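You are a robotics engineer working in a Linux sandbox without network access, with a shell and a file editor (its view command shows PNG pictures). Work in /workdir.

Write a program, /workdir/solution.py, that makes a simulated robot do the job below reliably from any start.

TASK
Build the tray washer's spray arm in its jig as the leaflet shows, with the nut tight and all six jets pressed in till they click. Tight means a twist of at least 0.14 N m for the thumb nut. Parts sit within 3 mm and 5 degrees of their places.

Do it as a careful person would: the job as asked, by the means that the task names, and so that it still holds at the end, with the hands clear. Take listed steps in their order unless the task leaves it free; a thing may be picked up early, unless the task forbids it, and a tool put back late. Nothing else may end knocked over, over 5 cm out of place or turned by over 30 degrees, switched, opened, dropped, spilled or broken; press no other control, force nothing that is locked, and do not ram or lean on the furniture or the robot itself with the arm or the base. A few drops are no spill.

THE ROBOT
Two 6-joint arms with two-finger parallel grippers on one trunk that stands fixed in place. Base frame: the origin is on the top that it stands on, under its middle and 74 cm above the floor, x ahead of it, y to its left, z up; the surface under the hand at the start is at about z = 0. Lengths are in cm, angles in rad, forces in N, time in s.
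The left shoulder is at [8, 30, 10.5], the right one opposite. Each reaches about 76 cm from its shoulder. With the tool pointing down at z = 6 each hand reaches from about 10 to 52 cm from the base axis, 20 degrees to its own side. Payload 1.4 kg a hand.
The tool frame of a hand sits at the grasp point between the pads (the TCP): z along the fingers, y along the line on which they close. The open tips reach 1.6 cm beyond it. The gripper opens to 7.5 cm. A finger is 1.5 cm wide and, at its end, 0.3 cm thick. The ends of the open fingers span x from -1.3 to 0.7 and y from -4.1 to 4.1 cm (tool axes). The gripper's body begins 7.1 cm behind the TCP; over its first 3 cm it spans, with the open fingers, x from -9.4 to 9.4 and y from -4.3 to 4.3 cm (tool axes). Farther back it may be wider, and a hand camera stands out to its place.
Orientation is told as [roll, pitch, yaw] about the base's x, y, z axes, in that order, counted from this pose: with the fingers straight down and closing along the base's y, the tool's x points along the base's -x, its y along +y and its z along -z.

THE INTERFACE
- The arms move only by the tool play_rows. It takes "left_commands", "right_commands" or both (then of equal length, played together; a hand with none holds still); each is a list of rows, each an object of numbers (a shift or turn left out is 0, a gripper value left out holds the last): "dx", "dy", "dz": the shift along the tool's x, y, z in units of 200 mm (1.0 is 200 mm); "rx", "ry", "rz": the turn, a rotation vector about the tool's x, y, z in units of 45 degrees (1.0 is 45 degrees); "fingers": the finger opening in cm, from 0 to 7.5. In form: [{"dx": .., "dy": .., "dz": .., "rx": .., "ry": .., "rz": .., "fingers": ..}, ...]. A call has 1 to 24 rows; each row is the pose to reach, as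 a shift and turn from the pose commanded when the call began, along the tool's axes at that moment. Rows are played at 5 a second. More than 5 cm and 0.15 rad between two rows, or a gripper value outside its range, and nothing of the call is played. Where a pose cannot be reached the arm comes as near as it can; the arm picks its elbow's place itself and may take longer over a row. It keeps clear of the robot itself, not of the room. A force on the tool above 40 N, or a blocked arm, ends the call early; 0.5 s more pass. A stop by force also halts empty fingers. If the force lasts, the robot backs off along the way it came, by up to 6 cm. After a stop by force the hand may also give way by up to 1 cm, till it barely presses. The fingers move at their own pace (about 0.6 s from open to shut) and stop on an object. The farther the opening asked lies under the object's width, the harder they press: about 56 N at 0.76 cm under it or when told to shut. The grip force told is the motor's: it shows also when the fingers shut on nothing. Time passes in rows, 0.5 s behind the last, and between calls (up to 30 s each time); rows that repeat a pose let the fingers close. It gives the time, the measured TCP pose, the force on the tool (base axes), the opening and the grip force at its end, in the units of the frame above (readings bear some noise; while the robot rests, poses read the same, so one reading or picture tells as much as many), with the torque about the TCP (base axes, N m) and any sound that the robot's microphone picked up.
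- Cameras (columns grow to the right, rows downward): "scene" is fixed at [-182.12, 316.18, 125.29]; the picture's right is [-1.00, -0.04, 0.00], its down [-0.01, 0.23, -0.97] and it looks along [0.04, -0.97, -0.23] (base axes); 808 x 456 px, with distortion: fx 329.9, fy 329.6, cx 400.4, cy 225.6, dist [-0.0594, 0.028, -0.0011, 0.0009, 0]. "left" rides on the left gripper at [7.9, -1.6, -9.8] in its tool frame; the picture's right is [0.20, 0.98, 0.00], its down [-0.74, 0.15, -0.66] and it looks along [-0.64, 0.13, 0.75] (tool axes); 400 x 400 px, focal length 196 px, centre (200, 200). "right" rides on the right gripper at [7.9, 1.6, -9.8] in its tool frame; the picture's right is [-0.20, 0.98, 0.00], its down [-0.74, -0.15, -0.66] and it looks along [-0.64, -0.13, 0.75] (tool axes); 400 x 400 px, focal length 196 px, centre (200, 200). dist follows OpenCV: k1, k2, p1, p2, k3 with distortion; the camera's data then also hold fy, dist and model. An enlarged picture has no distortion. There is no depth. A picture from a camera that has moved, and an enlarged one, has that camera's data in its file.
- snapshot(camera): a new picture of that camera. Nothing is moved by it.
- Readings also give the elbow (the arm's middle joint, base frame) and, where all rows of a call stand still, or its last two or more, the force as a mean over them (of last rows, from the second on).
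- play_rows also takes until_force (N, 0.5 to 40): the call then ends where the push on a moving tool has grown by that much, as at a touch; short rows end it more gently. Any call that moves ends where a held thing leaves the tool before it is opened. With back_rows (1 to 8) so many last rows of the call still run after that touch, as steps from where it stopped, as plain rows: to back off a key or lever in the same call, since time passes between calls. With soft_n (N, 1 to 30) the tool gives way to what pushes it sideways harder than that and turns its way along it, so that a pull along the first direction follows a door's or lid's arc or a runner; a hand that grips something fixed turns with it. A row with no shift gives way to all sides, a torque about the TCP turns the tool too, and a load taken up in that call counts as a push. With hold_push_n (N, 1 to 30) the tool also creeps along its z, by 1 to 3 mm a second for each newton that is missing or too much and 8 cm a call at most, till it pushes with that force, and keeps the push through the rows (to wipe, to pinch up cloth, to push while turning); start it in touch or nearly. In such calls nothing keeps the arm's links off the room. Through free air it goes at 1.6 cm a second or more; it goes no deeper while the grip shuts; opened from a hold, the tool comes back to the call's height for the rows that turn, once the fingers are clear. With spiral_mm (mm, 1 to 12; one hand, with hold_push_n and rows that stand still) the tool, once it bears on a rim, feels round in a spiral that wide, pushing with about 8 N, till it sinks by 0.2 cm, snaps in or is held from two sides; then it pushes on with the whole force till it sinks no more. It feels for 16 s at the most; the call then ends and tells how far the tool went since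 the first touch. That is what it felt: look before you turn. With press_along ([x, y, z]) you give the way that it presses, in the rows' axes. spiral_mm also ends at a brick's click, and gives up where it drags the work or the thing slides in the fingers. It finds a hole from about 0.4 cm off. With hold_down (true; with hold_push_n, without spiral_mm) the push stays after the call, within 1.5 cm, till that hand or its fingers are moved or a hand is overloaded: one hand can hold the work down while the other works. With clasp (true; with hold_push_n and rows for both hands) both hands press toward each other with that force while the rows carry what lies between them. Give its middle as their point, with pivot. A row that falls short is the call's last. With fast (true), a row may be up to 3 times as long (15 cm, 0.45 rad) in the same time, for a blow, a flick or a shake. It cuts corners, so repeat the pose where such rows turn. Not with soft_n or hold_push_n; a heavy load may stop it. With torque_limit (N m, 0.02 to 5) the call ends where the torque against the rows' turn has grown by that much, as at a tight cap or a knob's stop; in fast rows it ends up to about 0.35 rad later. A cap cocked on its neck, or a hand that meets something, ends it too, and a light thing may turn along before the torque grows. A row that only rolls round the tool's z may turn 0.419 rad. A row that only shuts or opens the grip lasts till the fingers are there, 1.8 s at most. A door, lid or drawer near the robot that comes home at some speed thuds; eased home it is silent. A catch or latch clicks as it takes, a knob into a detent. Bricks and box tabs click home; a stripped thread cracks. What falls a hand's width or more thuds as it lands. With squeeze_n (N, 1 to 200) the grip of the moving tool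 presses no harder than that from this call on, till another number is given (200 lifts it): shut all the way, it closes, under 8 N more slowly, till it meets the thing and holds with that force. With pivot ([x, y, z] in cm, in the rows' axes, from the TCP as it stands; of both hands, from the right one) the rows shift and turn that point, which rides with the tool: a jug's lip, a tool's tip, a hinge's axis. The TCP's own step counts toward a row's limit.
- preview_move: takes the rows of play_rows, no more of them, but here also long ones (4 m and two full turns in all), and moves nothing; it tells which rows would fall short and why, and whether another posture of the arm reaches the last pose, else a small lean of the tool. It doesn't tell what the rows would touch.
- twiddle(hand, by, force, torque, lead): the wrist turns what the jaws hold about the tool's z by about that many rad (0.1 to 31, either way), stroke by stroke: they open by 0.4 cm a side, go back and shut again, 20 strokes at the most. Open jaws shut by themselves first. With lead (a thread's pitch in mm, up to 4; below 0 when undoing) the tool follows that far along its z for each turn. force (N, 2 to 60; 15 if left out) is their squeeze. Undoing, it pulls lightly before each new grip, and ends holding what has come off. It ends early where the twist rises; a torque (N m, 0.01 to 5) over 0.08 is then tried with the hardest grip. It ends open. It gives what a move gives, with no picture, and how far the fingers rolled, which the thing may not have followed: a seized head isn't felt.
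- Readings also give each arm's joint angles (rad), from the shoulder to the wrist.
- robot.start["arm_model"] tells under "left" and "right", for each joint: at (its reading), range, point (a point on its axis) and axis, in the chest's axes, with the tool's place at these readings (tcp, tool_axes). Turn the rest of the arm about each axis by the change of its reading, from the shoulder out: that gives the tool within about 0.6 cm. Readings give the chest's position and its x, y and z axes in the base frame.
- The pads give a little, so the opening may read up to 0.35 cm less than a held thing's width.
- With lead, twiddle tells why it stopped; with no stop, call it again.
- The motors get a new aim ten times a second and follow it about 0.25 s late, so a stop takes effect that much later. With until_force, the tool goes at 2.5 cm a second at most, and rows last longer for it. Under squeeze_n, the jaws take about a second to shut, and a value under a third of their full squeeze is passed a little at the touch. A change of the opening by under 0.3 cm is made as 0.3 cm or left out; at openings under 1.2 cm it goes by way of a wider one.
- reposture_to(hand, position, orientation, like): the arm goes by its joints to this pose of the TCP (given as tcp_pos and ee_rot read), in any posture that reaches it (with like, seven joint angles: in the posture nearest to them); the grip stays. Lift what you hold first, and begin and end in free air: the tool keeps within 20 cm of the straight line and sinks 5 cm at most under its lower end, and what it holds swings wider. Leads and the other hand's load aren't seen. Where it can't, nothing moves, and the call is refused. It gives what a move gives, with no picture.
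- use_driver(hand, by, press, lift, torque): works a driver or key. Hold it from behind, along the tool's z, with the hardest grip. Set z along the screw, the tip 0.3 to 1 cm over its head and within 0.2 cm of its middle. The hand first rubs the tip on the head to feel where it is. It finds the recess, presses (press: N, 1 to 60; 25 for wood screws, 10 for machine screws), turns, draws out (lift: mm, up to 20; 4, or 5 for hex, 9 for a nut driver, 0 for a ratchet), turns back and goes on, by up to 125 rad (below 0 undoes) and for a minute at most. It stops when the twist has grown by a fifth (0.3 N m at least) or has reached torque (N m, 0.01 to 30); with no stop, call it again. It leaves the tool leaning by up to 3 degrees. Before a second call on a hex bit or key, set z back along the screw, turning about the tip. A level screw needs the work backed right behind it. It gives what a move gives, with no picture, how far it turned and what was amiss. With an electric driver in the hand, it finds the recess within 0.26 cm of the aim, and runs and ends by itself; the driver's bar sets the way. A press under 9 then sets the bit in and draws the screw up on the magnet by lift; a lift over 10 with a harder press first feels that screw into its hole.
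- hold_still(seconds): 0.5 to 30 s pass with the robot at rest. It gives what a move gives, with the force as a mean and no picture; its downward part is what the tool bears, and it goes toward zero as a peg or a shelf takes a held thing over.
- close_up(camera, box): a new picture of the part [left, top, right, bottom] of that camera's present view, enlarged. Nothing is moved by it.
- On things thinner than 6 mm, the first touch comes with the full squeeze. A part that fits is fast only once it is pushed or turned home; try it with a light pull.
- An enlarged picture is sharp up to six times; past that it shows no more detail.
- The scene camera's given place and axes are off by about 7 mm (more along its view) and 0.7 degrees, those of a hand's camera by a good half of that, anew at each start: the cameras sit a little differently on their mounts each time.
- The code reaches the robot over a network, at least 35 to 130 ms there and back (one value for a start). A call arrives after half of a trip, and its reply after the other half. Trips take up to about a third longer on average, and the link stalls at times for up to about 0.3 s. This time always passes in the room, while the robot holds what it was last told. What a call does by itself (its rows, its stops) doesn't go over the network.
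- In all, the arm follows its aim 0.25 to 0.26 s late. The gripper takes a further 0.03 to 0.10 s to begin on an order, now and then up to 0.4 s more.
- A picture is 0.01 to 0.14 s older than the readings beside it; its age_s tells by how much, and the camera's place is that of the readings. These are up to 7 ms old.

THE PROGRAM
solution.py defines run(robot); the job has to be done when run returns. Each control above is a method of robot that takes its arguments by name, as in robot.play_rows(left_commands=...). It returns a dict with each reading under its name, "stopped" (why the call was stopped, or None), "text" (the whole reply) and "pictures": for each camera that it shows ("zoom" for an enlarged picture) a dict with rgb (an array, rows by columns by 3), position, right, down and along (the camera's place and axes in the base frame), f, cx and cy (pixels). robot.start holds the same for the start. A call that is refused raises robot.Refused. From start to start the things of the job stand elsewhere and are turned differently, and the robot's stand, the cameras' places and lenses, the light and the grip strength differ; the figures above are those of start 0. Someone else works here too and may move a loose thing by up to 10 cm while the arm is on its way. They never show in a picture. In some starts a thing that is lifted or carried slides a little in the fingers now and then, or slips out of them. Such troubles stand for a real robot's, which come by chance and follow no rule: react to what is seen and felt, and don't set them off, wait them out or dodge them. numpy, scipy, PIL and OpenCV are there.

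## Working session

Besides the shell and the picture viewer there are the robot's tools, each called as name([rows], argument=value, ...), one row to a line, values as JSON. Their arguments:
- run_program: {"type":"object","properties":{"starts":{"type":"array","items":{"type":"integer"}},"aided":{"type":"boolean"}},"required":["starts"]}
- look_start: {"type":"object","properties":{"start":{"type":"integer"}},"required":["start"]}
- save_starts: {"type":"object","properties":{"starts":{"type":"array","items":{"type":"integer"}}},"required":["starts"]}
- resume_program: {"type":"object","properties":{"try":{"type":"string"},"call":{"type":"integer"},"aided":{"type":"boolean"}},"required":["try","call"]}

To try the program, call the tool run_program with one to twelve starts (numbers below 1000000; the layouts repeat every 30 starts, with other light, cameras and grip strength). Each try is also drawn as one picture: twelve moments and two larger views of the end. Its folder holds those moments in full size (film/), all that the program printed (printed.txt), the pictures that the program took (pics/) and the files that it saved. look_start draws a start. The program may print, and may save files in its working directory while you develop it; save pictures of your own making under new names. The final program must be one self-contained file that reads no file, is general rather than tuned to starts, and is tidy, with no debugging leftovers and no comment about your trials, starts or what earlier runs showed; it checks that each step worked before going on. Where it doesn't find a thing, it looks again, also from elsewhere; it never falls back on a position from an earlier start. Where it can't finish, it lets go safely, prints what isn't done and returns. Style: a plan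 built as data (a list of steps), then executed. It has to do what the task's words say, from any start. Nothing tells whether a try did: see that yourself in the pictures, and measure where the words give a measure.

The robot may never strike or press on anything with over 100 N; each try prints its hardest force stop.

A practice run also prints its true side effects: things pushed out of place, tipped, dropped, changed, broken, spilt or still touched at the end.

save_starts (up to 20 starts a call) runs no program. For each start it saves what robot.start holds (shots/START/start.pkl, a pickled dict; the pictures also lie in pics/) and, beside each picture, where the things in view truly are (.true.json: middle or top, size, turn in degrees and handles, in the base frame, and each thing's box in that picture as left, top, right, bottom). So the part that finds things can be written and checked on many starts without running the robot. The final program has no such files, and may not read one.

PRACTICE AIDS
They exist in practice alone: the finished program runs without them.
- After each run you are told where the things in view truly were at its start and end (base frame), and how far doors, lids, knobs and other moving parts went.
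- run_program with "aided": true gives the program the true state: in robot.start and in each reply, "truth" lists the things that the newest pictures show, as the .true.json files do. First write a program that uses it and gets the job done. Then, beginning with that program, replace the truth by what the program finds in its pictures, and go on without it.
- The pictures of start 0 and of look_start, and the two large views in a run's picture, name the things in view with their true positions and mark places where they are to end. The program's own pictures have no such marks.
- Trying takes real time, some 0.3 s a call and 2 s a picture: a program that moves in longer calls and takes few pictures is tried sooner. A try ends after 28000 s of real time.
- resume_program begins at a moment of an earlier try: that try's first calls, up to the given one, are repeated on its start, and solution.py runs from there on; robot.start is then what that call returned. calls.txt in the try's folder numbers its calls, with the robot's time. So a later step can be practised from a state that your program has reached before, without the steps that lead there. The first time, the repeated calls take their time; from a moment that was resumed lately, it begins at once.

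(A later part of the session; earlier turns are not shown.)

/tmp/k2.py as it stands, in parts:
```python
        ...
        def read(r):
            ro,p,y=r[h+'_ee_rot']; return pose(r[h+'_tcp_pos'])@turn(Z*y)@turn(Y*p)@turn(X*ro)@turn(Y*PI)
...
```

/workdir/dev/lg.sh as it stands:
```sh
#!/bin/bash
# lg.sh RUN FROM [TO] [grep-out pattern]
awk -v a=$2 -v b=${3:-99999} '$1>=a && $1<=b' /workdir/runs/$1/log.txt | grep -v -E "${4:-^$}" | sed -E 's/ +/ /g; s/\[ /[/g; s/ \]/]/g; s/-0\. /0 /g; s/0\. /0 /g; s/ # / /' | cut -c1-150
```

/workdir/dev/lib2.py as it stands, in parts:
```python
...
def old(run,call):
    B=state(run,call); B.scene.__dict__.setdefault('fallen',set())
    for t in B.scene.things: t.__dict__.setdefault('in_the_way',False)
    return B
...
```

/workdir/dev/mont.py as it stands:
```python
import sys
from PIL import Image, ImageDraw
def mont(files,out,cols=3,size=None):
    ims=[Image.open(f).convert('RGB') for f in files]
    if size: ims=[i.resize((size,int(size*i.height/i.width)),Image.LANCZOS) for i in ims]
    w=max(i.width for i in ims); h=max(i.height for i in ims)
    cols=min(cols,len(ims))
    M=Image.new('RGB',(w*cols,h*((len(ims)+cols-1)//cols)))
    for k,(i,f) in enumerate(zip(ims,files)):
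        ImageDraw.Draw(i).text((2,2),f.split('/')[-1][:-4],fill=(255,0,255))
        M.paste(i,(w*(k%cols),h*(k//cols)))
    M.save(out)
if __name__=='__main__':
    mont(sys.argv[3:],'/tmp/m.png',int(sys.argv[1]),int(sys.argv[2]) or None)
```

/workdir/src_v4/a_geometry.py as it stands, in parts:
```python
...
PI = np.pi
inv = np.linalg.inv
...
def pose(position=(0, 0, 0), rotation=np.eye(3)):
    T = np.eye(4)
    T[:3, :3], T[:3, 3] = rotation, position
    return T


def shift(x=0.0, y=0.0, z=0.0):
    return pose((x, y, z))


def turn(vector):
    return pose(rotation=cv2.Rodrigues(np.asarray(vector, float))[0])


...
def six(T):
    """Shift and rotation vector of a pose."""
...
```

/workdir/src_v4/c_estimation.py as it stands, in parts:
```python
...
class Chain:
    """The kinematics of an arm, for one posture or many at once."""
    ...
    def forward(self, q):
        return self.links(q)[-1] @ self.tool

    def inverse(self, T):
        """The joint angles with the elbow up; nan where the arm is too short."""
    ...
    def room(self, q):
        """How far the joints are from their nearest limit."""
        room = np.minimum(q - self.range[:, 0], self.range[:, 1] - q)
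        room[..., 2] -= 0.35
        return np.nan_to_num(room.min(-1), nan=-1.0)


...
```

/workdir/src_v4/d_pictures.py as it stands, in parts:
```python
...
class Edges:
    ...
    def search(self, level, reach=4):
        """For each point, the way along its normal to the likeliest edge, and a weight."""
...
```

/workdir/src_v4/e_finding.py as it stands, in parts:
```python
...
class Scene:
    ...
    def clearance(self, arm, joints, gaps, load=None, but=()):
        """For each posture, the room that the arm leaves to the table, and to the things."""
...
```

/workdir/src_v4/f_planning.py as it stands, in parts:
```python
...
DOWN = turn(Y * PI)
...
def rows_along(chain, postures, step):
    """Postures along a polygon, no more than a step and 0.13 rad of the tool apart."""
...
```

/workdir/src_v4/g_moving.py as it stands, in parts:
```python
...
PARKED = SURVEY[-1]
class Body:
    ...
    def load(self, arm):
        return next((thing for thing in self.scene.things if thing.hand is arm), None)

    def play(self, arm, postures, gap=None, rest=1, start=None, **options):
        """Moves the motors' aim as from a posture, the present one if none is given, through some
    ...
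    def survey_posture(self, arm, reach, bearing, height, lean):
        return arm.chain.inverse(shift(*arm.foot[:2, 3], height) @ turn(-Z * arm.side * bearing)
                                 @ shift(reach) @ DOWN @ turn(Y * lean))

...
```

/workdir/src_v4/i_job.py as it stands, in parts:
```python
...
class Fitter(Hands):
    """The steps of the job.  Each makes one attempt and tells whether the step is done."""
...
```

View /tmp/m.png

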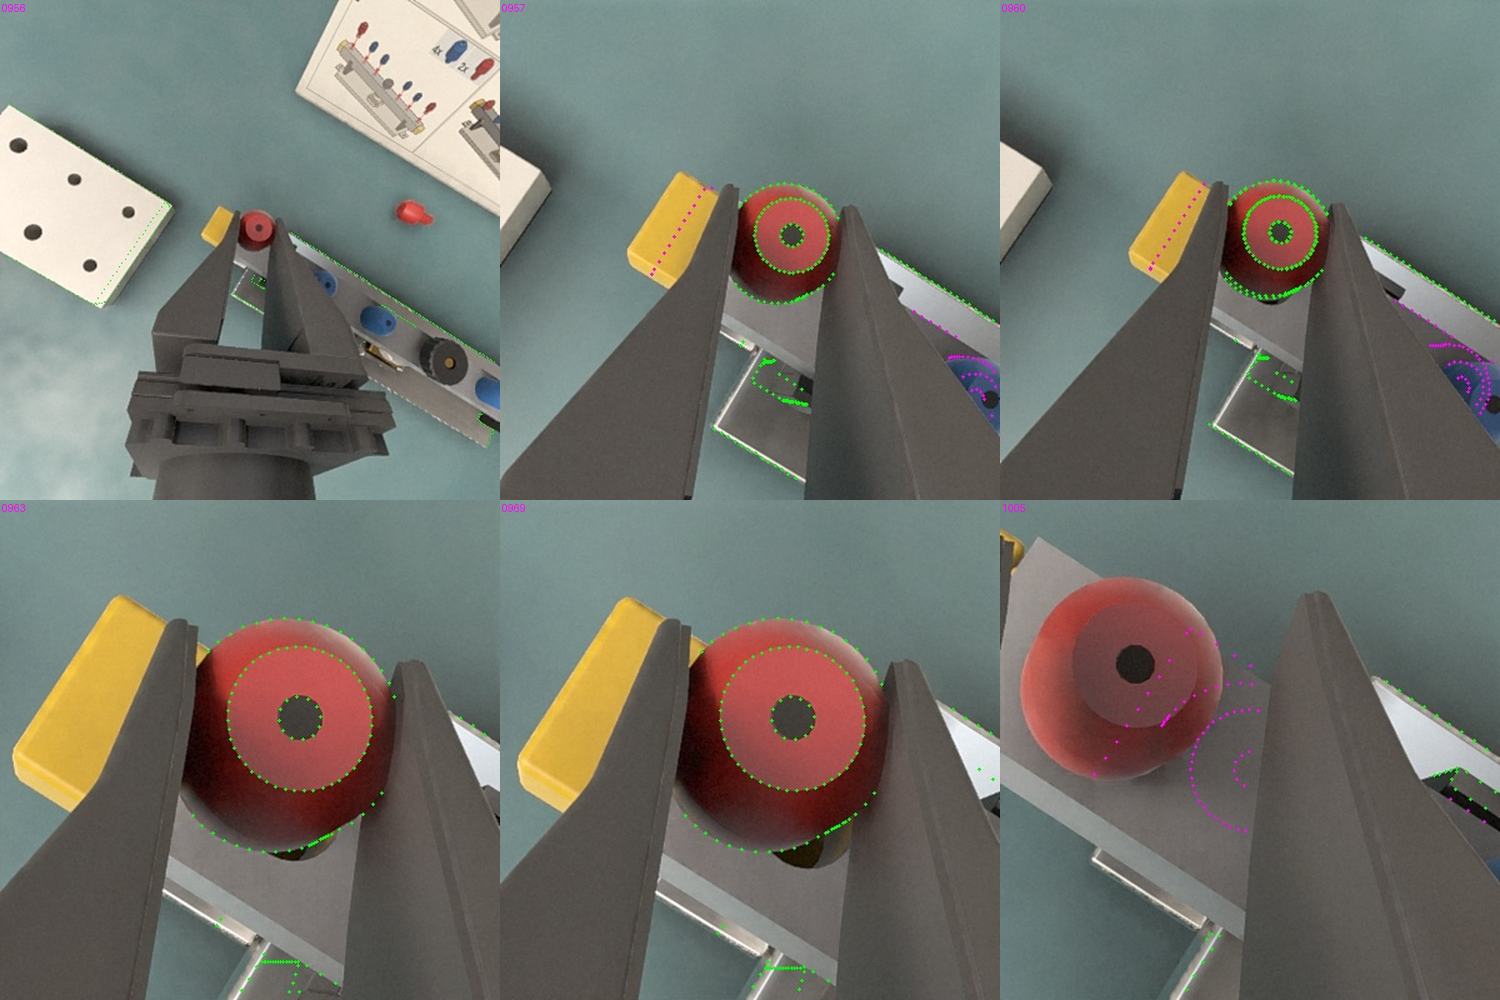

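```bash
cd /workdir && cat > dev/pushes.py <<'EOF'
import sys,glob,re
for d in sorted(glob.glob('/workdir/runs/%s_start*'%sys.argv[1])):
    out=[];cur=None;step=''
    for l in open(d+'/log.txt'):
        if 'MARK STEP' in l: step=l
        if 'MARK aimed' in l and sys.argv[2] in step: cur=dict(t=None,p=[],hop=0); out.append(cur)
        elif 'MARK' in l: cur=None
        if cur is None: continue
        m=re.search(r'touch left (\S+)',l)
        if m and not cur['p']: cur['t']=float(m.group(1))
        m=re.search(r'push (\d+) left (\S+)',l)
        if m: cur['p'].append((int(m.group(1)),float(m.group(2)),'snap' in l))
        if '# hop' in l: cur['hop']+=1
    s=[]
    for c in out:
        p=c['p']; prev=[c['t']]+[x[1] for x in p]
        slide=next((x[0] for x,b in zip(p,prev) if b-x[1]>.25),None); snap=next((x[0] for x in p if x[2]),None)
        s.append('%.2f s%s k%s m%s%s'%(c['t'],slide,snap,max([x[0] for x in p],default=0),' hop%d'%c['hop'] if c['hop'] else ''))
    print(d[-7:],' | '.join(s))
EOF
python dev/pushes.py 035 "red jet"; python dev/pushes.py 034 "red jet"; python dev/pushes.py 035 "blue jet"; python dev/pushes.py 035 stopper
```

```text
start11 1.14 s5 k15 m15 | 1.14 s7 k17 m33
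start16 1.20 s6 k14 m14 | 1.20 s5 k13 m13
start18 0.55 s15 k15 m15 | 0.61 s15 k15 m15
_start3 
start30 0.57 s16 k16 m16 | 1.15 s7 k17 m17
start31 1.10 s7 k15 m15 | 1.23 s8 k14 m14
start32 1.17 s7 k15 m15 | 0.66 s13 k13 m13
start35 0.66 s16 k16 m16 | 0.67 sNone k17 m17
start11 
start13 0.56 s15 k15 m15 | 0.65 s15 k15 m15
start14 0.58 s16 k16 m16 | 0.65 s15 k15 m15
start15 1.29 s7 k17 m17 | 0.96 s7 k13 m13
start16 
start17 1.11 s5 k15 m15 | 0.73 s15 k15 m15
start18 0.64 s16 k16 m16
start19 1.25 s6 k16 m16 | 0.56 sNone k11 m33
_start3 
_start4 
_start7 1.18 s6 k14 m14 | 0.59 s13 k13 m13
_start9 
start11 0.76 s17 k17 m17 | 0.78 s17 k17 m17 | 0.81 s15 k15 m15 | 0.75 s7 k15 m15
start16 0.82 s15 k15 m15 | 0.89 s15 k15 m15 | 0.87 s15 k15 m15 | 0.89 s15 k15 m15
start18 0.84 s15 k15 m15 | 0.84 s17 k17 m17 | 0.92 s15 k15 m15 | 0.82 s15 k15 m15
_start3 
start30 0.86 s17 k17 m17 | 0.85 s15 k15 m15 | 0.87 s16 k16 m16 | 0.99 s6 k16 m16
start31 0.81 s15 k15 m15 | 0.87 s6 k16 m16 | 0.98 s12 k12 m12 | 0.86 sNone k20 m20
start32 0.86 s9 k15 m15 | 0.85 s7 k13 m13 | 0.79 s15 k15 m15 | 0.75 s15 k15 m15
start35 0.98 s15 k15 m15 | 0.79 s17 k17 m17 | 0.91 s16 k16 m16 | 0.94 sNone k16 m16
start36 0.98 s16 k16 m16 | 0.95 sNone k16 m16 | 0.98 s9 k13 m13 | 0.86 s17 k17 m17
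start38 0.98 s6 k14 m14 | 0.90 s17 k17 m17 | 0.79 s17 k17 m17 | 0.88 s15 k15 m15
_start4 0.84 s11 k15 m15 | 0.90 s7 k15 m15 | 0.81 s16 k16 m16 | 0.93 s13 k13 m13
_start9 0.94 s17 k17 m17 | 0.90 s15 k15 m15 | 0.84 s15 k15 m15 | 0.81 s12 k16 m16
start11 2.93 s10 kNone m23 | 2.71 s11 kNone m17
start16 2.82 s15 kNone m21 | 2.70 s15 kNone m21
start18 2.67 s8 kNone m26 | 2.59 s12 kNone m28
_start3 
start30 2.94 s13 kNone m25 | 2.72 s11 kNone m17
start31 2.62 s13 kNone m19 | 2.71 s13 kNone m19
start32 2.76 s16 kNone m22 | 2.76 s16 kNone m33
start35 2.68 s12 kNone m18 | 2.62 s12 kNone m18
start36 2.82 s11 kNone m33 | 2.70 s11 kNone m17
start38 2.84 s6 kNone m16 | 2.59 s17 kNone m23
_start4 2.67 s13 kNone m21 | 2.69 s13 kNone m19
_start9 2.82 s11 kNone m21 | 2.71 s11 kNone m21Traceback (most recent call last):
  File "/workdir/dev/pushes.py", line 17, in <module>
    slide=next((x[0] for x,b in zip(p,prev) if b-x[1]>.25),None); snap=next((x[0] for x in p if x[2]),None)
  File "/workdir/dev/pushes.py", line 17, in <genexpr>
    slide=next((x[0] for x,b in zip(p,prev) if b-x[1]>.25),None); snap=next((x[0] for x in p if x[2]),None)
                                               ~^~~~~
TypeError: unsupported operand type(s) for -: 'NoneType' and 'float'
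```

```bash
cd /workdir && grep -n "MARK" runs/035_start11/log.txt | tail -4; n=$(grep "MARK aimed" runs/035_start11/log.txt | tail -1 | cut -d' ' -f1); bash dev/lg.sh 035_start11 $n | cut -c1-130 | head -70
```

```text
1072:1126 MARK aimed clock 1512 real 1376 cpu 91
1096:1147 MARK STEP 14 press a red jet in clock 1534 real 1410 cpu 91
1184:1221 MARK aimed clock 1624 real 1481 cpu 98
1242:1281 MARK STEP 15 take the hands clear clock 1691 real 1559 cpu 98
1221 fit jig q 0.95 ev 433/455 strain 0.7 [0.02 0.03 0.01 0.18 0.04 -0.02]
1221 fit tube q 0.96 ev 221/228 strain 0.0 [0 0 0 0 0.01 -0.03]
1221 fit red jet q 0.86 ev 792/919 strain 0.1 [0 -0.01 0 -0.17 0.05 0.17]
1221 fit red jet q 0.86 ev 799/1048 strain 0.2 [0 -0.01 0 -0.19 0.08 0.57]
1221 miss 0.04
1221 MARK aimed clock 1624 real 1481 cpu 98
1222 touch left 1.86 lag 0.27 [0.01 -0.02 0.02 0 0.01 -0.] [2.1 1.2 -0.1]
1223 touch left 1.59 lag 0.30 [0 0.02 0 0 0 0.] [2.9 1.1 1.4]
1224 touch left 1.48 lag 0.48 [0 0.04 0 0.01 0 0.] [1.4 0 0.8]
1225 touch left 1.39 lag 0.70 [-0.01 0.12 -0.01 0 0 0.01] [-2.1 -1.3 -1.1]
1226 touch left 1.30 lag 0.91 [0.01 -0.01 0.01 0 0 -0.] [1.3 1.1 1.7]
1227 touch left 1.25 lag 1.16 [0.01 0.05 0.01 0 0 0.] [0.3 -0.7 1.9]
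1228 touch left 1.21 lag 1.41 [0.02 0.03 0.02 0 0.01 0.] [0.3 0 2.3]
1229 touch left 1.15 lag 1.66 [0.02 0.03 0.02 0 0.01 -0.] [-3.5 0.3 2.9]
1230 touch left 1.14 lag 1.95 [0.05 -0.04 0.06 0 0.01 -0.] [-0.4 1.1 4.2]
1231 push 5 left 0.97 [0.01 0.01 0.01 0 0 -0.] [-3.4 -2. 3.4] 
1232 push 7 left 0.70 [-0.09 -0.03 -0.09 0 -0.01 0.] [-0.6 -0.4 5.6] 
1233 push 7 left 0.40 [-0.09 -0.02 -0.1 0 -0.01 -0.] [1.1 0.1 6.9] 
1234 push 7 left 0.36 [-0.08 0 -0.08 0 -0.01 0.] [1.1 -0.3 6.3] 
1235 push 9 left 0.21 [-0.07 0.03 -0.08 0 -0.01 0.] [0.8 0.2 9.] 
1236 push 11 left 0.19 [-0.09 0 -0.09 0 -0.01 0.] [1.5 0.9 11.3] 
1237 push 13 left 0.08 [-0.09 0 -0.1 0.01 -0.01 0.] [1.5 0.5 12.7] 
1238 push 15 left -0.25 [-0.1 0.01 -0.11 0.01 -0.02 0.] [-0.9 -1.3 13.5] 
1239 push 15 left -0.24 [-0.1 0.02 -0.1 0.01 -0.02 0.] [2.2 1. 15.7] 
1240 push 17 left -0.28 [-0.09 0.04 -0.09 0 -0.02 0.] [0.5 0.5 16.6] 
1241 push 19 left -0.37 [-0.09 0.04 -0.1 0.01 -0.02 0.] [-1.2 0.6 18.1] 
1242 push 21 left -0.44 [-0.1 0.02 -0.11 0.01 -0.02 -0.] [-1.4 -0.1 21.4] 
1243 eased 0.18 [1. -0.6 1.8]
1244 push 5 left 0.05 [-0.04 0.08 -0.04 0.01 0 -0.01] [-2. -0.9 3.4] 
1245 push 7 left -0.02 [-0.05 0.08 -0.06 0.01 -0.01 -0.] [-0.9 -1.2 5.6] 
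1246 push 9 left -0.09 [-0.05 0.08 -0.05 0.01 0 -0.] [-2.4 -1. 7.9] 
1247 push 11 left -0.13 [-0.05 0.06 -0.05 0.01 0 -0.] [-1. -0.5 11.2] 
1248 push 13 left -0.16 [-0.05 0.08 -0.06 0.01 -0.01 -0.] [1.7 0.9 12.4] 
1249 push 15 left -0.21 [-0.07 0.08 -0.07 0.01 -0.01 -0.] [2.5 0.7 15.9] 
1250 push 17 left -0.29 [-0.07 0.09 -0.08 0.01 -0.01 -0.] [-1.2 -0.9 16.8] 
1251 push 19 left -0.34 [-0.09 0.09 -0.09 0.01 -0.01 -0.] [1.9 -0.1 18.4] 
1252 push 21 left -0.41 [-0.1 0.1 -0.1 0.01 -0.01 -0.] [0.1 0.8 20.9] 
1253 push 23 left -0.47 [-0.1 0.06 -0.1 0 -0.01 -0.01] [0 0 23.1] 
1254 push 25 left -0.54 [-0.11 0.12 -0.11 0 -0.01 -0.01] [-1.3 0.9 24.6] 
1255 push 27 left -0.68 [-0.11 0.21 -0.12 0 -0.02 -0.01] [-1.2 0.5 26.1] 
1256 push 29 left -0.91 [-0.12 0.25 -0.12 -0.01 -0.02 -0.01] [1.1 0 28.8] 
1257 push 31 left -1.16 [-0.13 0.28 -0.13 -0.01 -0.02 -0.02] [-2.6 0.8 31.2] 
1258 push 31 left -1.16 [-0.13 0.27 -0.13 -0.01 -0.02 -0.02] [-0.3 0.4 31.2] 
1259 push 33 left -1.21 [-0.18 0.27 -0.19 -0.01 -0.02 -0.02] [1.3 -0.1 33.6] 
1261 eased 0.24 [2.3 1.2 -0.1]
1264 fit jig q 0.93 ev 610/641 strain 1.2 [-0.02 -0.03 0.14 0 0.19 0.04]
1264 fit tube q 0.84 ev 210/282 strain 0.8 [0.03 -0.08 0.01 -0.1 0.08 0.17]
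1264 fit red jet q 0.87 ev 836/783 strain 1.2 [-0.03 0 0.28 0.48 0.09 -0.18]
1264 seated [0 -0.01 0.2 0 0 -0.]
1269 grip red jet 2.03 2.15 [0.08 0.02 -0.04 0 0 0.]
1270 push 5 left 0.02 [-0.04 -0.01 -0.05 0 0 -0.] [3.2 1.1 5.4] 
1271 push 7 left -0.07 [-0.04 -0.02 -0.05 0 -0.01 -0.] [1.2 0.4 7.1] 
1272 push 9 left -0.12 [-0.05 0 -0.06 0 -0.01 0.] [0.9 0.1 9.4] 
1273 push 11 left -0.17 [-0.05 0.03 -0.06 0.01 -0.01 0.] [0.2 0.1 11.2] 
1274 push 13 left -0.21 [-0.06 0.05 -0.07 0.01 -0.01 0.] [2.2 0.6 12.9] 
1275 push 15 left -0.26 [-0.07 0.02 -0.07 0 -0.01 0.] [-1.5 -1.1 14.5] 
1276 REPLY None ['heard: snap']
1276 push 17 left -0.34 [-0.08 0.02 -0.09 0 -0.01 -0.] [-0.6 1. 17.3] heard: snap
1278 eased 0.21 [2.3 2.3 0.7]
1281 fit jig q 0.94 ev 604/614 strain 0.8 [-0.02 -0.03 0.12 -0.01 0.13 0.05]
1281 fit tube q 0.86 ev 233/286 strain 2.6 [0.05 -0.16 0.01 -0.12 0.17 0.27]
1281 fit red jet q 0.88 ev 853/738 strain 1.4 [-0.01 0.04 0.27 -0.34 -0.1 -0.59]
1281 seated [-0.02 -0.01 0.18 0 0 -0.01]
1281 MARK STEP 15 take the hands clear clock 1691 real 1559 cpu 98
1281 route 1.70 0 2 [0.83 5.]
```

```bash
cd /workdir && python - <<'EOF'
import re
for l in open('runs/035_start3/replies.txt'):
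    n=int(l.split()[0])
    if (101<=n<=118 or 130<=n<=150) and 'play_rows' in l:
        h='left' if 'left_commands' in l else 'right'
        g=lambda k:re.search(h+'_'+k+r': (\[.*?\])',l).group(1)
        extra=[x for x in l.strip().split(' | ')[1:] if not re.match(r'(left|right)_|chest|stops so',x)]
        print(n,h[0],g('tcp_pos'),g('joint angles'),g('force'),extra)
EOF
sed -n '/^class Chain/,/^class Thing/p' src/c_estimation.py
```

```text
101 l [33.66, -1.6, 12.09] [0.648, 0.508, 0.0, 1.269, 1.257, 1.299, 1.258] [-2.3, 1.1, 0.2] ["left joints allow a turn about the tool's z of: [3.491, -0.698]"]
102 l [10.9, -20.08, 8.85] [1.269, 0.752, 0.0, 1.061, 1.18, 1.189, 1.768] [-1.4, 3.6, -0.4] ["left joints allow a turn about the tool's z of: [1.047, -0.175]"]
103 l [10.73, -20.52, 9.19] [1.271, 0.761, 0.0, 1.042, 1.182, 1.173, 1.785] [-1.5, 3.0, -0.3] ["left joints allow a turn about the tool's z of: [1.047, -0.175]"]
105 l [10.85, -21.21, 9.45] [1.265, 0.785, 0.0, 1.0, 1.187, 1.145, 1.789] [-2.4, 5.5, -2.5] ["left joints allow a turn about the tool's z of: [0.873, -0.175]"]
106 l [10.89, -21.38, 7.68] [1.265, 0.798, 0.0, 1.049, 1.129, 1.145, 1.792] [-1.3, -1.0, 0.0] ["left joints allow a turn about the tool's z of: [1.047, -0.175]"]
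107 l [10.89, -21.38, 7.68] [1.265, 0.798, 0.0, 1.049, 1.129, 1.145, 1.792] [0.1, 0.1, 0.8] ["left hand out of reach, approached as far as the arm can: row 1 (row 1: the arm would meet the robot's body; short by 0.4 cm and 0.0 rad)", "left joints allow a turn about the tool's z of: [1.047, -0.175]"]
108 l [10.89, -21.37, 7.67] [1.265, 0.798, 0.0, 1.049, 1.129, 1.145, 1.792] [-0.4, -0.9, 0.8] ["left hand out of reach, approached as far as the arm can: row 1 (row 1: the arm would meet the robot's body; short by 0.4 cm and 0.0 rad)", "left joints allow a turn about the tool's z of: [1.047, -0.175]"]
109 l [10.89, -21.37, 7.67] [1.265, 0.799, 0.0, 1.049, 1.129, 1.145, 1.792] [-0.1, -0.2, 0.9] ["left hand out of reach, approached as far as the arm can: row 1 (row 1: the arm would meet the robot's body; short by 0.4 cm and 0.0 rad)", "left joints allow a turn about the tool's z of: [1.047, -0.175]"]
111 l [10.89, -21.37, 7.66] [1.265, 0.799, 0.0, 1.049, 1.129, 1.145, 1.792] [0.2, -0.6, 1.2] ["left hand out of reach, approached as far as the arm can: row 1 (row 1: the arm would meet the robot's body; short by 1.0 cm and 0.0 rad)", "left joints allow a turn about the tool's z of: [1.047, -0.175]"]
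112 l [10.89, -21.37, 7.66] [1.265, 0.799, 0.0, 1.049, 1.129, 1.145, 1.792] [-0.4, -0.3, 0.4] ["left hand out of reach, approached as far as the arm can: row 1 (row 1: the arm would meet the robot's body; short by 1.0 cm and 0.0 rad)", "left joints allow a turn about the tool's z of: [1.047, -0.175]"]
113 l [10.9, -21.37, 7.66] [1.265, 0.799, 0.0, 1.049, 1.129, 1.145, 1.792] [0.0, -0.8, -0.1] ["left hand out of reach, approached as far as the arm can: row 1 (row 1: the arm would meet the robot's body; short by 1.0 cm and 0.0 rad)", "left joints allow a turn about the tool's z of: [1.047, -0.175]"]
114 l [10.9, -21.37, 7.65] [1.265, 0.799, 0.0, 1.049, 1.129, 1.145, 1.792] [0.0, 0.0, 0.9] ["left hand out of reach, approached as far as the arm can: row 1 (row 1: the arm would meet the robot's body; short by 1.0 cm and 0.0 rad)", "left joints allow a turn about the tool's z of: [1.047, -0.175]"]
116 l [10.9, -21.36, 7.65] [1.265, 0.799, 0.0, 1.049, 1.129, 1.145, 1.792] [-0.1, 0.0, 0.0] ["left hand out of reach, approached as far as the arm can: row 1 (row 1: the arm would meet the robot's body; short by 1.0 cm and 0.017 rad)", "left joints allow a turn about the tool's z of: [1.047, -0.175]"]
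117 l [10.9, -21.36, 7.64] [1.265, 0.799, 0.0, 1.049, 1.129, 1.145, 1.792] [0.9, -1.2, 0.5] ["left hand out of reach, approached as far as the arm can: row 1 (row 1: the arm would meet the robot's body; short by 1.0 cm and 0.017 rad)", "left joints allow a turn about the tool's z of: [1.047, -0.175]"]
118 l [10.91, -21.36, 7.56] [1.264, 0.801, 0.0, 1.049, 1.129, 1.141, 1.791] [-0.7, 3.0, 0.5] ["left joints allow a turn about the tool's z of: [1.047, -0.175]"]
130 r [11.14, -20.51, 5.77] [0.707, -0.077, 0.0, 2.327, 1.276, 1.421, 0.326] [1.0, -1.5, 0.7] ["right joints allow a turn about the tool's z of: [0.0, -0.349]"]
132 r [10.88, -20.4, 5.77] [0.726, -0.079, 0.0, 2.328, 1.276, 1.419, 0.335] [1.0, 0.5, 0.2] ["right hand out of reach, approached as far as the arm can: row 1 (row 1: the arm would meet the robot's body; short by 1.2 cm and 0.035 rad)", "right joints allow a turn about the tool's z of: [0.0, -0.349]"]
133 r [10.88, -20.4, 5.76] [0.726, -0.079, 0.0, 2.33, 1.276, 1.419, 0.335] [1.7, -1.0, -0.4] ["right hand out of reach, approached as far as the arm can: row 1 (row 1: the arm would meet the robot's body; short by 1.0 cm and 0.035 rad)", "right joints allow a turn about the tool's z of: [0.0, -0.349]"]
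134 r [10.87, -20.4, 5.76] [0.726, -0.079, 0.0, 2.33, 1.276, 1.419, 0.335] [1.4, 0.0, 0.7] ["right hand out of reach, approached as far as the arm can: row 1 (row 1: the arm would meet the robot's body; short by 1.1 cm and 0.035 rad)", "right joints allow a turn about the tool's z of: [0.0, -0.349]"]
135 r [10.87, -20.4, 5.76] [0.726, -0.079, 0.0, 2.33, 1.276, 1.419, 0.335] [1.5, 0.8, -0.8] ["right hand out of reach, approached as far as the arm can: row 1 (row 1: the arm would meet the robot's body; short by 1.0 cm and 0.035 rad)", "right joints allow a turn about the tool's z of: [0.0, -0.349]"]
136 r [10.87, -20.4, 5.76] [0.726, -0.079, 0.0, 2.33, 1.276, 1.419, 0.335] [2.5, 0.0, 0.0] ["right hand out of reach, approached as far as the arm can: row 1 (row 1: the arm would meet the robot's body; short by 1.0 cm and 0.035 rad)", "right joints allow a turn about the tool's z of: [0.0, -0.349]"]
137 r [10.87, -20.4, 5.76] [0.726, -0.079, 0.0, 2.33, 1.276, 1.419, 0.335] [0.6, 0.3, 0.7] ["right hand out of reach, approached as far as the arm can: row 1 (row 1: the arm would meet the robot's body; short by 1.2 cm and 0.017 rad)", "right joints allow a turn about the tool's z of: [0.0, -0.349]"]
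138 r [10.87, -20.4, 5.76] [0.726, -0.079, 0.0, 2.33, 1.276, 1.419, 0.335] [0.9, 0.0, -0.1] ["right hand out of reach, approached as far as the arm can: row 1 (row 1: the arm would meet the robot's body; short by 1.1 cm and 0.017 rad)", "right joints allow a turn about the tool's z of: [0.0, -0.349]"]
139 r [10.81, -20.4, 5.67] [0.73, -0.08, 0.0, 2.334, 1.272, 1.419, 0.339] [0.3, 1.1, 1.4] ["right hand out of reach, approached as far as the arm can: row 1 (row 1: the arm would meet the robot's body; short by 1.0 cm and 0.017 rad)", "right joints allow a turn about the tool's z of: [0.0, -0.349]"]
140 r [10.84, -20.38, 5.65] [0.73, -0.08, 0.0, 2.334, 1.271, 1.419, 0.339] [0.5, 1.1, -0.2] ["right hand out of reach, approached as far as the arm can: row 1 (row 1: the arm would meet the robot's body; short by 1.1 cm and 0.017 rad)", "right joints allow a turn about the tool's z of: [0.0, -0.349]"]
142 r [10.83, -20.38, 5.65] [0.73, -0.08, 0.0, 2.334, 1.271, 1.419, 0.339] [1.9, 1.1, 0.2] ["right hand out of reach, approached as far as the arm can: row 1 (row 1: the arm would meet the robot's body; short by 1.2 cm and 0.017 rad)", "right joints allow a turn about the tool's z of: [0.0, -0.349]"]
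143 r [10.83, -20.39, 5.65] [0.73, -0.08, 0.0, 2.334, 1.271, 1.419, 0.339] [1.0, 0.2, 0.6] ["right hand out of reach, approached as far as the arm can: row 1 (row 1: the arm would meet the robot's body; short by 1.3 cm and 0.017 rad)", "right joints allow a turn about the tool's z of: [0.0, -0.349]"]
144 r [10.83, -20.39, 5.65] [0.73, -0.08, 0.0, 2.334, 1.271, 1.419, 0.339] [1.0, 0.5, 0.7] ["right hand out of reach, approached as far as the arm can: row 1 (row 1: the arm would meet the robot's body; short by 1.2 cm and 0.017 rad)", "right joints allow a turn about the tool's z of: [0.0, -0.349]"]
145 r [10.83, -20.39, 5.65] [0.73, -0.08, 0.0, 2.334, 1.271, 1.419, 0.339] [1.0, 0.4, 0.1] ["right hand out of reach, approached as far as the arm can: row 1 (row 1: the arm would meet the robot's body; short by 1.0 cm and 0.017 rad)", "right joints allow a turn about the tool's z of: [0.0, -0.349]"]
147 r [10.83, -20.39, 5.65] [0.73, -0.08, 0.0, 2.335, 1.271, 1.419, 0.339] [0.5, 0.5, 0.3] ["right hand out of reach, approached as far as the arm can: row 1 (row 1: the arm would meet the robot's body; short by 1.1 cm and 0.017 rad)", "right joints allow a turn about the tool's z of: [0.0, -0.349]"]
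148 r [10.83, -20.39, 5.65] [0.73, -0.08, 0.0, 2.335, 1.271, 1.419, 0.339] [0.4, 0.1, 0.5] ["right hand out of reach, approached as far as the arm can: row 1 (row 1: the arm would meet the robot's body; short by 1.1 cm and 0.017 rad)", "right joints allow a turn about the tool's z of: [0.0, -0.349]"]
149 r [10.79, -20.33, 5.66] [0.73, -0.079, 0.0, 2.335, 1.271, 1.415, 0.339] [0.8, -1.3, 0.6] ["right joints allow a turn about the tool's z of: [0.0, -0.349]"]
150 r [10.8, -20.33, 5.66] [0.73, -0.079, 0.0, 2.335, 1.269, 1.415, 0.339] [0.7, -0.2, 0.3] ["right joints allow a turn about the tool's z of: [0.0, -0.349]", "stopped in row 1 (right hand): the arm was blocked (arm near the robot's body); the commanded pose is now the measured one"]
class Chain:
    """The kinematics of an arm, for one posture or many at once."""

    USED = [0, 1, 3, 4, 5, 6]
    STIFFNESS = np.array([8000, 8000, 8000, 1000, 1000, 1000])      # of the motors, in N cm / rad

    def __init__(self, model, chest):
        self.at, self.range, point, axis = (np.array(model[key], float)[self.USED]
                                            for key in ("at", "range", "point", "axis"))
        self.point, self.axis = carry(chest, point), unit(axis) @ chest[:3, :3].T
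        self.tool = chest @ pose(model["tcp"], squared(np.array(model["tool_axes"]).T))
        self.wrist = self.point[5] + self.axis[5] * (self.axis[5] @ (self.point[4] - self.point[5]))
        self.wrist_in_tool = inv(self.tool) @ np.r_[self.wrist, 1]

    def hinge(self, joint, angles):
        T = np.zeros(np.shape(angles) + (4, 4))
        T[..., :3, :3] = rotations(self.axis[joint], angles)
        T[..., :3, 3] = self.point[joint] - T[..., :3, :3] @ self.point[joint]
        T[..., 3, 3] = 1
        return T

    def links(self, q):
        hinges = [self.hinge(j, q[..., j] - self.at[j]) for j in range(6)]
        return list(itertools.accumulate(hinges, np.matmul))

    def forward(self, q):
        return self.links(q)[-1] @ self.tool

    def inverse(self, T):
        """The joint angles with the elbow up; nan where the arm is too short."""
        point, axis, across = self.point, self.axis, self.axis[1]
        x0, z0 = self.tool[:3, 0], self.tool[:3, 2]
        wrist = (T @ self.wrist_in_tool)[..., :3]
        base = angle_about(axis[0], self.wrist - point[0], wrist - point[0])
        T = self.hinge(0, -base) @ T
        x, z, wrist = T[..., :3, 0], T[..., :3, 2], (T @ self.wrist_in_tool)[..., :3]
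        sign = np.sign(across @ np.cross(axis[4], z0))
        side = np.arcsin(np.clip(sign * z @ across, -1, 1)) - np.arcsin(sign * z0 @ across)
        pitch = angle_about(across, rotations(axis[4], side) @ z0, z)
        reach = wrist + rotations(across, pitch) @ (point[3] - self.wrist) - point[1]
        upper, lower = point[2] - point[1], point[3] - point[2]
        cosine = (np.sum(reach ** 2, -1) - upper @ upper - lower @ lower) / (
            2 * norm(upper) * norm(lower))
        elbow = np.arccos(np.where(abs(cosine) < 1, cosine, np.nan))
        elbow = elbow - angle_about(across, upper, lower)
        shoulder = angle_about(across, upper + rotations(across, elbow) @ lower, reach)
        back = rotations(axis[4], -side) @ rotations(across, -pitch)
        roll = angle_about(axis[5], x0, (back @ x[..., None])[..., 0])
        return self.at + np.stack([base, shoulder, elbow, pitch - shoulder - elbow, side, roll], -1)

    def lead(self, q, force):
        """How far the motors' aims must lead the joints for the pads to push with a force."""
        tools = self.forward(q[..., None, :] + 1e-4 * np.eye(7, 6, -1))
        work = (tools @ np.r_[PAD, 1])[..., :3] @ force
        return (work[..., 1:] - work[..., :1]) / 1e-4 / self.STIFFNESS

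    def room(self, q):
        """How far the joints are from their nearest limit."""
        room = np.minimum(q - self.range[:, 0], self.range[:, 1] - q)
        room[..., 2] -= 0.35
        return np.nan_to_num(room.min(-1), nan=-1.0)


class Estimate:
    """A pose, or six joint errors, with a block in the belief's covariance."""

    def __init__(self, belief, value, spread):
        self.belief, self.value = belief, value
        self.index = len(belief.covariance) + np.arange(6)
        belief.covariance = np.pad(belief.covariance, (0, 6))
        belief.estimates.append(self)
        self.loosen(spread)

    def correct(self, step):
        self.value = self.value + step if self.value.ndim == 1 else self.value @ nudge(step)

    def loosen(self, spread, axes=np.eye(3)):
        """Adds doubt: standard deviations along and about these axes."""
        root = np.kron(np.eye(2), axes) * spread
        self.belief.covariance[np.ix_(self.index, self.index)] += root @ root.T

    def fade(self, kept):
        """Keeps only a part of each error."""
        self.belief.covariance[self.index] *= np.reshape(kept, (-1, 1))
        self.belief.covariance[:, self.index] *= kept


class Belief:
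    """An iterated Kalman filter over all estimates."""

    def __init__(self):
        self.estimates, self.covariance = [], np.zeros((0, 0))

    @staticmethod
    def slopes(function, estimates):
        value, columns = function(), []
        for estimate in estimates:
            kept = estimate.value
            for step in 1e-4 * np.eye(6):
                estimate.correct(step)
                columns.append((function() - value) / 1e-4)
                estimate.value = kept
        return value, np.array(columns).T, np.concatenate([e.index for e in estimates])

    def doubt(self, relation, estimates):
        """The covariance of a pose that depends on some estimates."""
        back = inv(relation())
        _, J, index = self.slopes(lambda: six(back @ relation()), estimates)
        return J @ self.covariance[np.ix_(index, index)] @ J.T

    def recast(self, estimate, relation, estimates):
        """Makes an estimate the pose that depends on some estimates, with their errors."""
        value = relation()
        _, J, index = self.slopes(lambda: six(inv(value) @ relation()), estimates)
        rows = J @ self.covariance[index]
        rows[:, estimate.index] = rows[:, index] @ J.T
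        self.covariance[estimate.index], self.covariance[:, estimate.index] = rows, rows.T
        estimate.value = value

    def absorb(self, residuals, estimates, widths=(np.inf, np.inf)):
        """Takes in residuals that should be 0 with variance 1; one round for each outlier width."""
        P, total = self.covariance, np.zeros(len(self.covariance))
        for width in widths:
            r, J, index = self.slopes(residuals, estimates)
            weighed = J.T / (1 + (r / width) ** 2) ** 2
            information = weighed @ J
            gain = P[:, index] @ inv(np.eye(len(index)) + information @ P[np.ix_(index, index)])
            step = gain @ weighed @ (J @ total[index] - r) - total
            total += step
            for estimate in self.estimates:
                estimate.correct(step[estimate.index])
        P = P - gain @ information @ P[index]
        self.covariance = (P + P.T) / 2


class Thing(Estimate):
```

```bash
cd /workdir && python dev/mont.py 3 400 runs/035_start3/fits/{0104,0116,0126,0127,0132,0146}.jpg 2>&1 | tail -1; ls runs/035_start3/fits | tr '\n' ' '; ls runs/035_start3/film; grep -l "near the robot" runs/03[2-5]*/log.txt
```

```text
FileNotFoundError: [Errno 2] No such file or directory: 'runs/035_start3/fits/0116.jpg'
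0058.jpg 0059.jpg 0063.jpg 0066.jpg 0071.jpg 0095.jpg 0099.jpg 0104.jpg 0110.jpg 0115.jpg 0127.jpg 0131.jpg 0141.jpg 0146.jpg 00_0s.png
01_11s.png
02_28s.png
03_40s.png
04_51s.png
05_83s.png
06_97s.png
07_114s.png
08_131s.png
09_147s.png
10_180s.png
11_192s.png
runs/032_start5/log.txt
runs/034_start7/log.txt
runs/035_start3/log.txt
```

```bash
cd /workdir && cat > /tmp/b1.py <<'EOF'
exec(open('/workdir/dev/lib2.py').read())
import collections
for d in sorted(glob.glob('/workdir/runs/03[2-5]_start*')):
    run=os.path.basename(d); ev=[]; last=-99; allq=[]
    B=None
    for l in open(d+'/replies.txt'):
        if 'play_rows' not in l: continue
        n=int(l.split()[0]); h='left' if 'left_commands' in l else 'right'
        q=np.array(eval(re.search(h+r'_joint angles: (\[.*?\])',l).group(1)))[Chain.USED]; gap=float(re.search(h+r'_finger_gap: (\S+)',l).group(1))
        why=re.search(r"out of reach, approached[^|]*|arm near the robot's body",l)
        if why:
            if n-last>3: ev.append((n,h,q,gap,why.group(0)[48:] or why.group(0)))
            last=n
    for n,h,q,gap,why in ev:
        if 'body' not in why: continue
        B=B or old(run,0); S=B.scene; arm=[a for a in S.arms if a.name==h][0]
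        arm.stand.value=arm.foot; arm.offset.value*=0
        r={t.kind+str(int(t.pose[1,3])):round(float(S.clearance(arm,q[None],gap,but=[o for o in S.things if o is not t])[1][0]),1) for t in S.things}
        print(run,n,h[0],q,'gap',gap,arm.chain.forward(q)[:3,3],r,why[:110])
EOF
python /tmp/b1.py; grep -h -o "out of reach, approached[^|]*" runs/03[45]*/replies.txt | sed -E 's/[0-9.]+/N/g' | cut -c40-150| sort | uniq -c | sort -rn | head -8
```

```text
032_start12 586 l [ 1.32 -0.45  2.64  0.53  1.23 -0.61] gap 3.84 [8.   9.35 1.73] {'pole0': 2.1, 'foot30': 2.3, 'foot-29': 5.0} row 1 (row 1: the arm would meet the robot's body; short by 0.7 cm and 0.0 rad) 
032_start12 864 l [ 1.34 -0.47  2.63  0.5   1.31 -0.45] gap 3.35 [8.39 8.78 2.26] {'pole0': 1.3, 'foot30': 2.7, 'foot-29': 5.0} row 2 (row 2: the arm would meet the robot's body; short by 0.9 cm and 0.0 rad) 
032_start12 874 l [ 1.34 -0.7   2.51  0.69  1.36 -0.32] gap 2.48 [8.85 8.96 9.  ] {'pole0': 2.4, 'foot30': 1.7, 'foot-29': 5.0} row 4 (row 4: the arm would meet the robot's body; short by 0.4 cm and 0.087 rad) 
032_start2 531 l [ 1.38 -0.5   2.4   1.25  1.51  1.24] gap 3.33 [ 3.19 16.65  7.57] {'pole0': 5.0, 'foot30': 3.1, 'foot-30': 5.0} row 3 (row 3: the arm would meet the robot's body; short by 0.8 cm and 0.157 rad) 
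032_start2 536 l [ 1.34 -0.26  2.46  1.06  1.4   0.81] gap 3.3 [ 3.15 15.95  3.77] {'pole0': 4.2, 'foot30': 1.6, 'foot-30': 5.0} row 1 (row 1: the arm would meet the robot's body; short by 0.3 cm and 0.017 rad) 
032_start3 99 l [1.28 0.8  1.04 1.14 1.17 1.8 ] gap 3.6 [ 10.75 -21.52   7.74] {'pole0': 5.0, 'foot30': 5.0, 'foot-30': 3.1} row 2 (row 2: the arm would meet the robot's body; short by 0.4 cm and 0.0 rad) 
032_start5 134 r [ 1.32 -0.2   2.24  1.28  1.66 -0.69] gap 5.98 [ 13.47 -17.79   7.95] {'pole0': 4.5, 'foot30': 5.0, 'foot-30': 4.6} row 12 (row 12: the arm would meet the robot's body; short by 0.6 cm and 0.017 rad) 
034_start3 111 l [ 1.45  0.78  0.96  1.02  1.32 -0.62] gap 3.38 [ 10.79 -21.18   7.39] {'pole0': 0.9, 'foot30': 5.0, 'foot-30': 0.9} row 2 (row 2: the arm would meet the robot's body; short by 0.5 cm and 0.0 rad) 
034_start7 228 r [ 0.82 -0.77  2.49  1.17  1.33 -1.06] gap 5.08 [ 14.51 -20.49   7.61] {'pole0': 5.0, 'foot29': 5.0, 'foot-30': 0.6} row 14 (row 14: the arm would meet the robot's body; short by 0.7 cm and 0.017 rad) 
034_start7 1034 r [-0.21 -0.12  2.35  1.35  1.27  0.55] gap 6.02 [ 16.05 -24.89   7.49] {'pole0': 5.0, 'foot29': 5.0, 'foot-30': 2.5} arm near the robot's body
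035_start11 206 l [ 1.34 -0.19  2.47  1.19  2.01 -0.9 ] gap 5.95 [18.25 22.5   5.96] {'pole0': 4.7, 'foot30': 3.5, 'foot-30': 5.0} row 1 (row 1: the arm would meet the robot's body; short by 0.4 cm and 0.0 rad) 
035_start3 107 l [1.26 0.8  1.05 1.13 1.15 1.79] gap 3.58 [ 10.91 -21.4    7.71] {'pole0': 5.0, 'foot30': 5.0, 'foot-30': 3.3} row 1 (row 1: the arm would meet the robot's body; short by 0.4 cm and 0.0 rad) 
035_start3 132 r [ 0.73 -0.08  2.33  1.28  1.42  0.34] gap 5.57 [ 10.91 -20.37   5.79] {'pole0': 5.0, 'foot30': 5.0, 'foot-30': 2.2} row 1 (row 1: the arm would meet the robot's body; short by 1.2 cm and 0.035 rad) 
035_start32 560 r [1.26 0.61 1.44 0.97 0.97 1.7 ] gap 6.03 [ 6.98 16.15  7.68] {'pole0': 5.0, 'foot29': 4.3, 'foot-30': 5.0} row 1 (row 1: the arm would meet the robot's body; short by 0.9 cm and 0.017 rad) 
     50 arm can: row N (row N: the arm would meet the robot's body; short by N cm and N rad) 
      8 arm can: row N (row N: joint N at its end (N is at the shoulder); short by N cm and N rad) 
      2 arm can: row N (row N: joint N, N at its end (N is at the shoulder); short by N cm and N rad) 
      1 arm can: row N (row N: the arm can't take that pose from this posture; short by N cm and N rad) 
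```

View /workdir/runs/035_start3/film/11_192s.png

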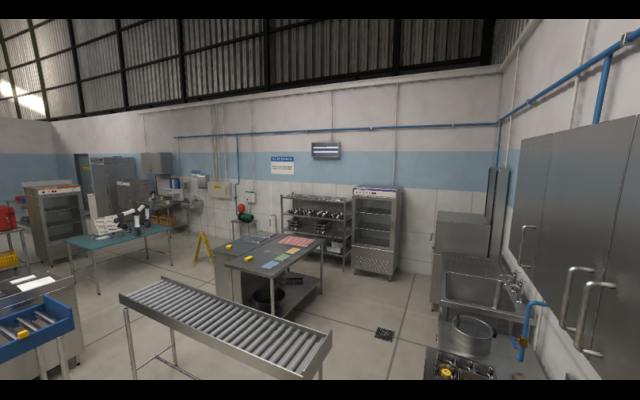

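```bash
cd /workdir && cat dev/build.py && cat > /tmp/x1.py <<'EOF'
def run(robot):
    B=Fitter(robot); S=B.scene; rng=np.random.default_rng(1); out=[]
    for arm in B.arms:
        B.play(arm, rows_along(arm.chain,[arm.joints,B.survey_posture(arm,*PARKED)],4),4.0)
    t0=time.time()
    for arm in B.arms:
        arm.stand.value=arm.foot; arm.offset.value*=0
    while len(out)<1500 and time.time()-t0<900:
        arm=B.arms[rng.integers(2)]; c=rng.choice(3,p=[.55,.25,.2])
        centre=[arm.foot[:2,3],arm.foot[:2,3]*[1,-1],np.zeros(2)][c]
        a=rng.uniform(-2.2,2.2); r=rng.uniform(6,20); z=rng.choice([1,1.5,3.4,5,7,9])
        T=shift(*(centre+r*np.array([np.cos(a),np.sin(a)])),z)@turn(Z*rng.uniform(0,2*PI))@DOWN@turn(Y*rng.uniform(-.75,.6))
        q=arm.chain.inverse(T)
        if arm.chain.room(q)<0.03: continue
        tb,th=S.clearance(arm,q[None],4.0)
        if tb[0]<-0.3 or th[0]<-0.5 or th[0]>4.99 and rng.random()<0.6: continue
        mid=np.r_[q[0],0.1,1.3,1.2,PI/2,q[5]]; up=q-[0,0.25,0,0,0,0]
        qs=np.vstack([np.linspace(arm.joints,mid,9)[1:],np.linspace(mid,up,7)[1:],np.linspace(up,q,4)[1:]])
        o=inv(arm.chain.forward(arm.joints))
        rows=[dict(zip(("dx","dy","dz","rx","ry","rz"),(six(o@P)/np.repeat([20,PI/4],3)).tolist())) for P in arm.chain.forward(qs)]
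        try: text=robot.preview_move(**{arm.name+'_commands':rows})['text']
        except robot.Refused as e: text='REFUSED '+str(e)
        out.append((arm.name,qs,text))
        if len(out)%50==0: pickle.dump(out,open('prev.pkl','wb'))
    pickle.dump(out,open('prev.pkl','wb')); print(len(out))
EOF
python dev/build.py /tmp/x1.py
```

```text
"""build.py [extra.py]: concatenates src into solution.py with dev hooks; build.py final: the tidy file."""
import glob,sys,re
src=''.join(open(f).read() for f in sorted(glob.glob('/workdir/src/[a-y]_*.py')))
if sys.argv[1:]==['final']:
    import ast
    lines=src.split('\n'); drop=set()
    for n in ast.walk(ast.parse(src)):
        if isinstance(n,ast.Expr) and isinstance(n.value,ast.Call) and getattr(n.value.func,'id','')in('say','mark'):
            drop|=set(range(n.lineno-1,n.end_lineno))
    src='\n'.join(l for i,l in enumerate(lines) if i not in drop)
else:
    src+='\n\n'+open('/workdir/dev/hooks.py').read()
    for f in sys.argv[1:]: src+='\n\n'+open(f).read()
compile(src,'solution.py','exec')
open('/workdir/solution.py','w').write(src); print(len(src.split('\n')),'lines')
2461 lines
```

run_program(starts=[0], aided=true)

```text
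start 0: the program ran to its end; ended at 78 s after 1502 calls; force stops 0; side effects: none; picture: runs/036_start0/film.png
truly, at the start (base frame, cm): spray tube middle [11.8, 1.8, 1.3], turned 87.0 degrees; end stopper middle [51.2, 44.3, 1.0], turned 132.0 degrees; end stopper middle [38.3, -16.0, 1.0], turned 174.0 degrees; thumb nut middle [44.9, -27.0, 0.8], turned 40.0 degrees; blue jet middle [38.9, 29.6, 1.0], turned -179.0 degrees; blue jet middle [35.2, 45.2, 1.0], turned -163.0 degrees; blue jet middle [34.9, 39.1, 1.0], turned -56.0 degrees; red jet middle [45.9, 37.0, 1.1], turned -100.0 degrees; jet holder middle [27.5, 40.0, 1.2], turned -90.0 degrees; leaflet middle [59.7, -0.3, 13.3], turned -91.0 degrees
truly, at the end (base frame, cm): spray tube middle [11.8, 1.8, 1.3], turned 87.0 degrees; end stopper middle [51.2, 44.3, 1.0], turned 132.0 degrees; blue jet middle [38.9, 29.6, 1.0], turned -179.0 degrees; blue jet middle [35.2, 45.2, 1.0], turned -163.0 degrees; blue jet middle [34.9, 39.1, 1.0], turned -56.0 degrees; red jet middle [45.9, 37.0, 1.1], turned -100.0 degrees; jet holder middle [27.5, 40.0, 1.2], turned -90.0 degrees
1500
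```

```bash
cd /workdir && python - <<'EOF'
import pickle,re,collections
D=pickle.load(open('runs/036_start0/prev.pkl','rb'))
c=collections.Counter(re.sub(r'-?[0-9.]+','N',t)[:230] for _,_,t in D)
for k,v in c.most_common(7): print(v,k)
print([t for _,_,t in D if 'body' in t][:3])
EOF
```

```text
840 every row is in reach
60 right hand would fall short: row N, N, N, N (row N: the arm would meet the robot's body; short by N cm and N rad; no clear posture reaches the last pose from here; it does with the tool turned by [N, N, N] rad about the base axes)
46 right hand would fall short: row N, N, N, N (row N: the arm would meet the robot's body; short by N cm and N rad; no clear posture reaches the last pose from here)
46 left hand would fall short: row N (row N: joint N at its end (N is at the shoulder); short by N cm and N rad; another posture of the arm reaches the last pose)
44 left hand would fall short: row N, N, N, N (row N: the arm would meet the robot's body; short by N cm and N rad; no clear posture reaches the last pose from here; it does with the tool turned by [N, N, N] rad about the base axes)
40 right hand would fall short: row N (row N: joint N at its end (N is at the shoulder); short by N cm and N rad; another posture of the arm reaches the last pose)
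34 left hand would fall short: row N, N, N, N (row N: the arm would meet the robot's body; short by N cm and N rad; no clear posture reaches the last pose from here)
["right hand would fall short: row 17 (row 17: the arm would meet the robot's body; short by 2.6 cm and 0.052 rad; no clear posture reaches the last pose from here; it does with the tool turned by [0.332, 0.384, 0.105] rad about the base axes)", "left hand would fall short: row 16, 17 (row 16: the arm would meet the robot's body; short by 0.7 cm and 0.07 rad; no clear posture reaches the last pose from here)", "right hand would fall short: row 14, 15, 16, 17 (row 14: the arm would meet the robot's body; short by 1.3 cm and 0.017 rad; no clear posture reaches the last pose from here)"]
```

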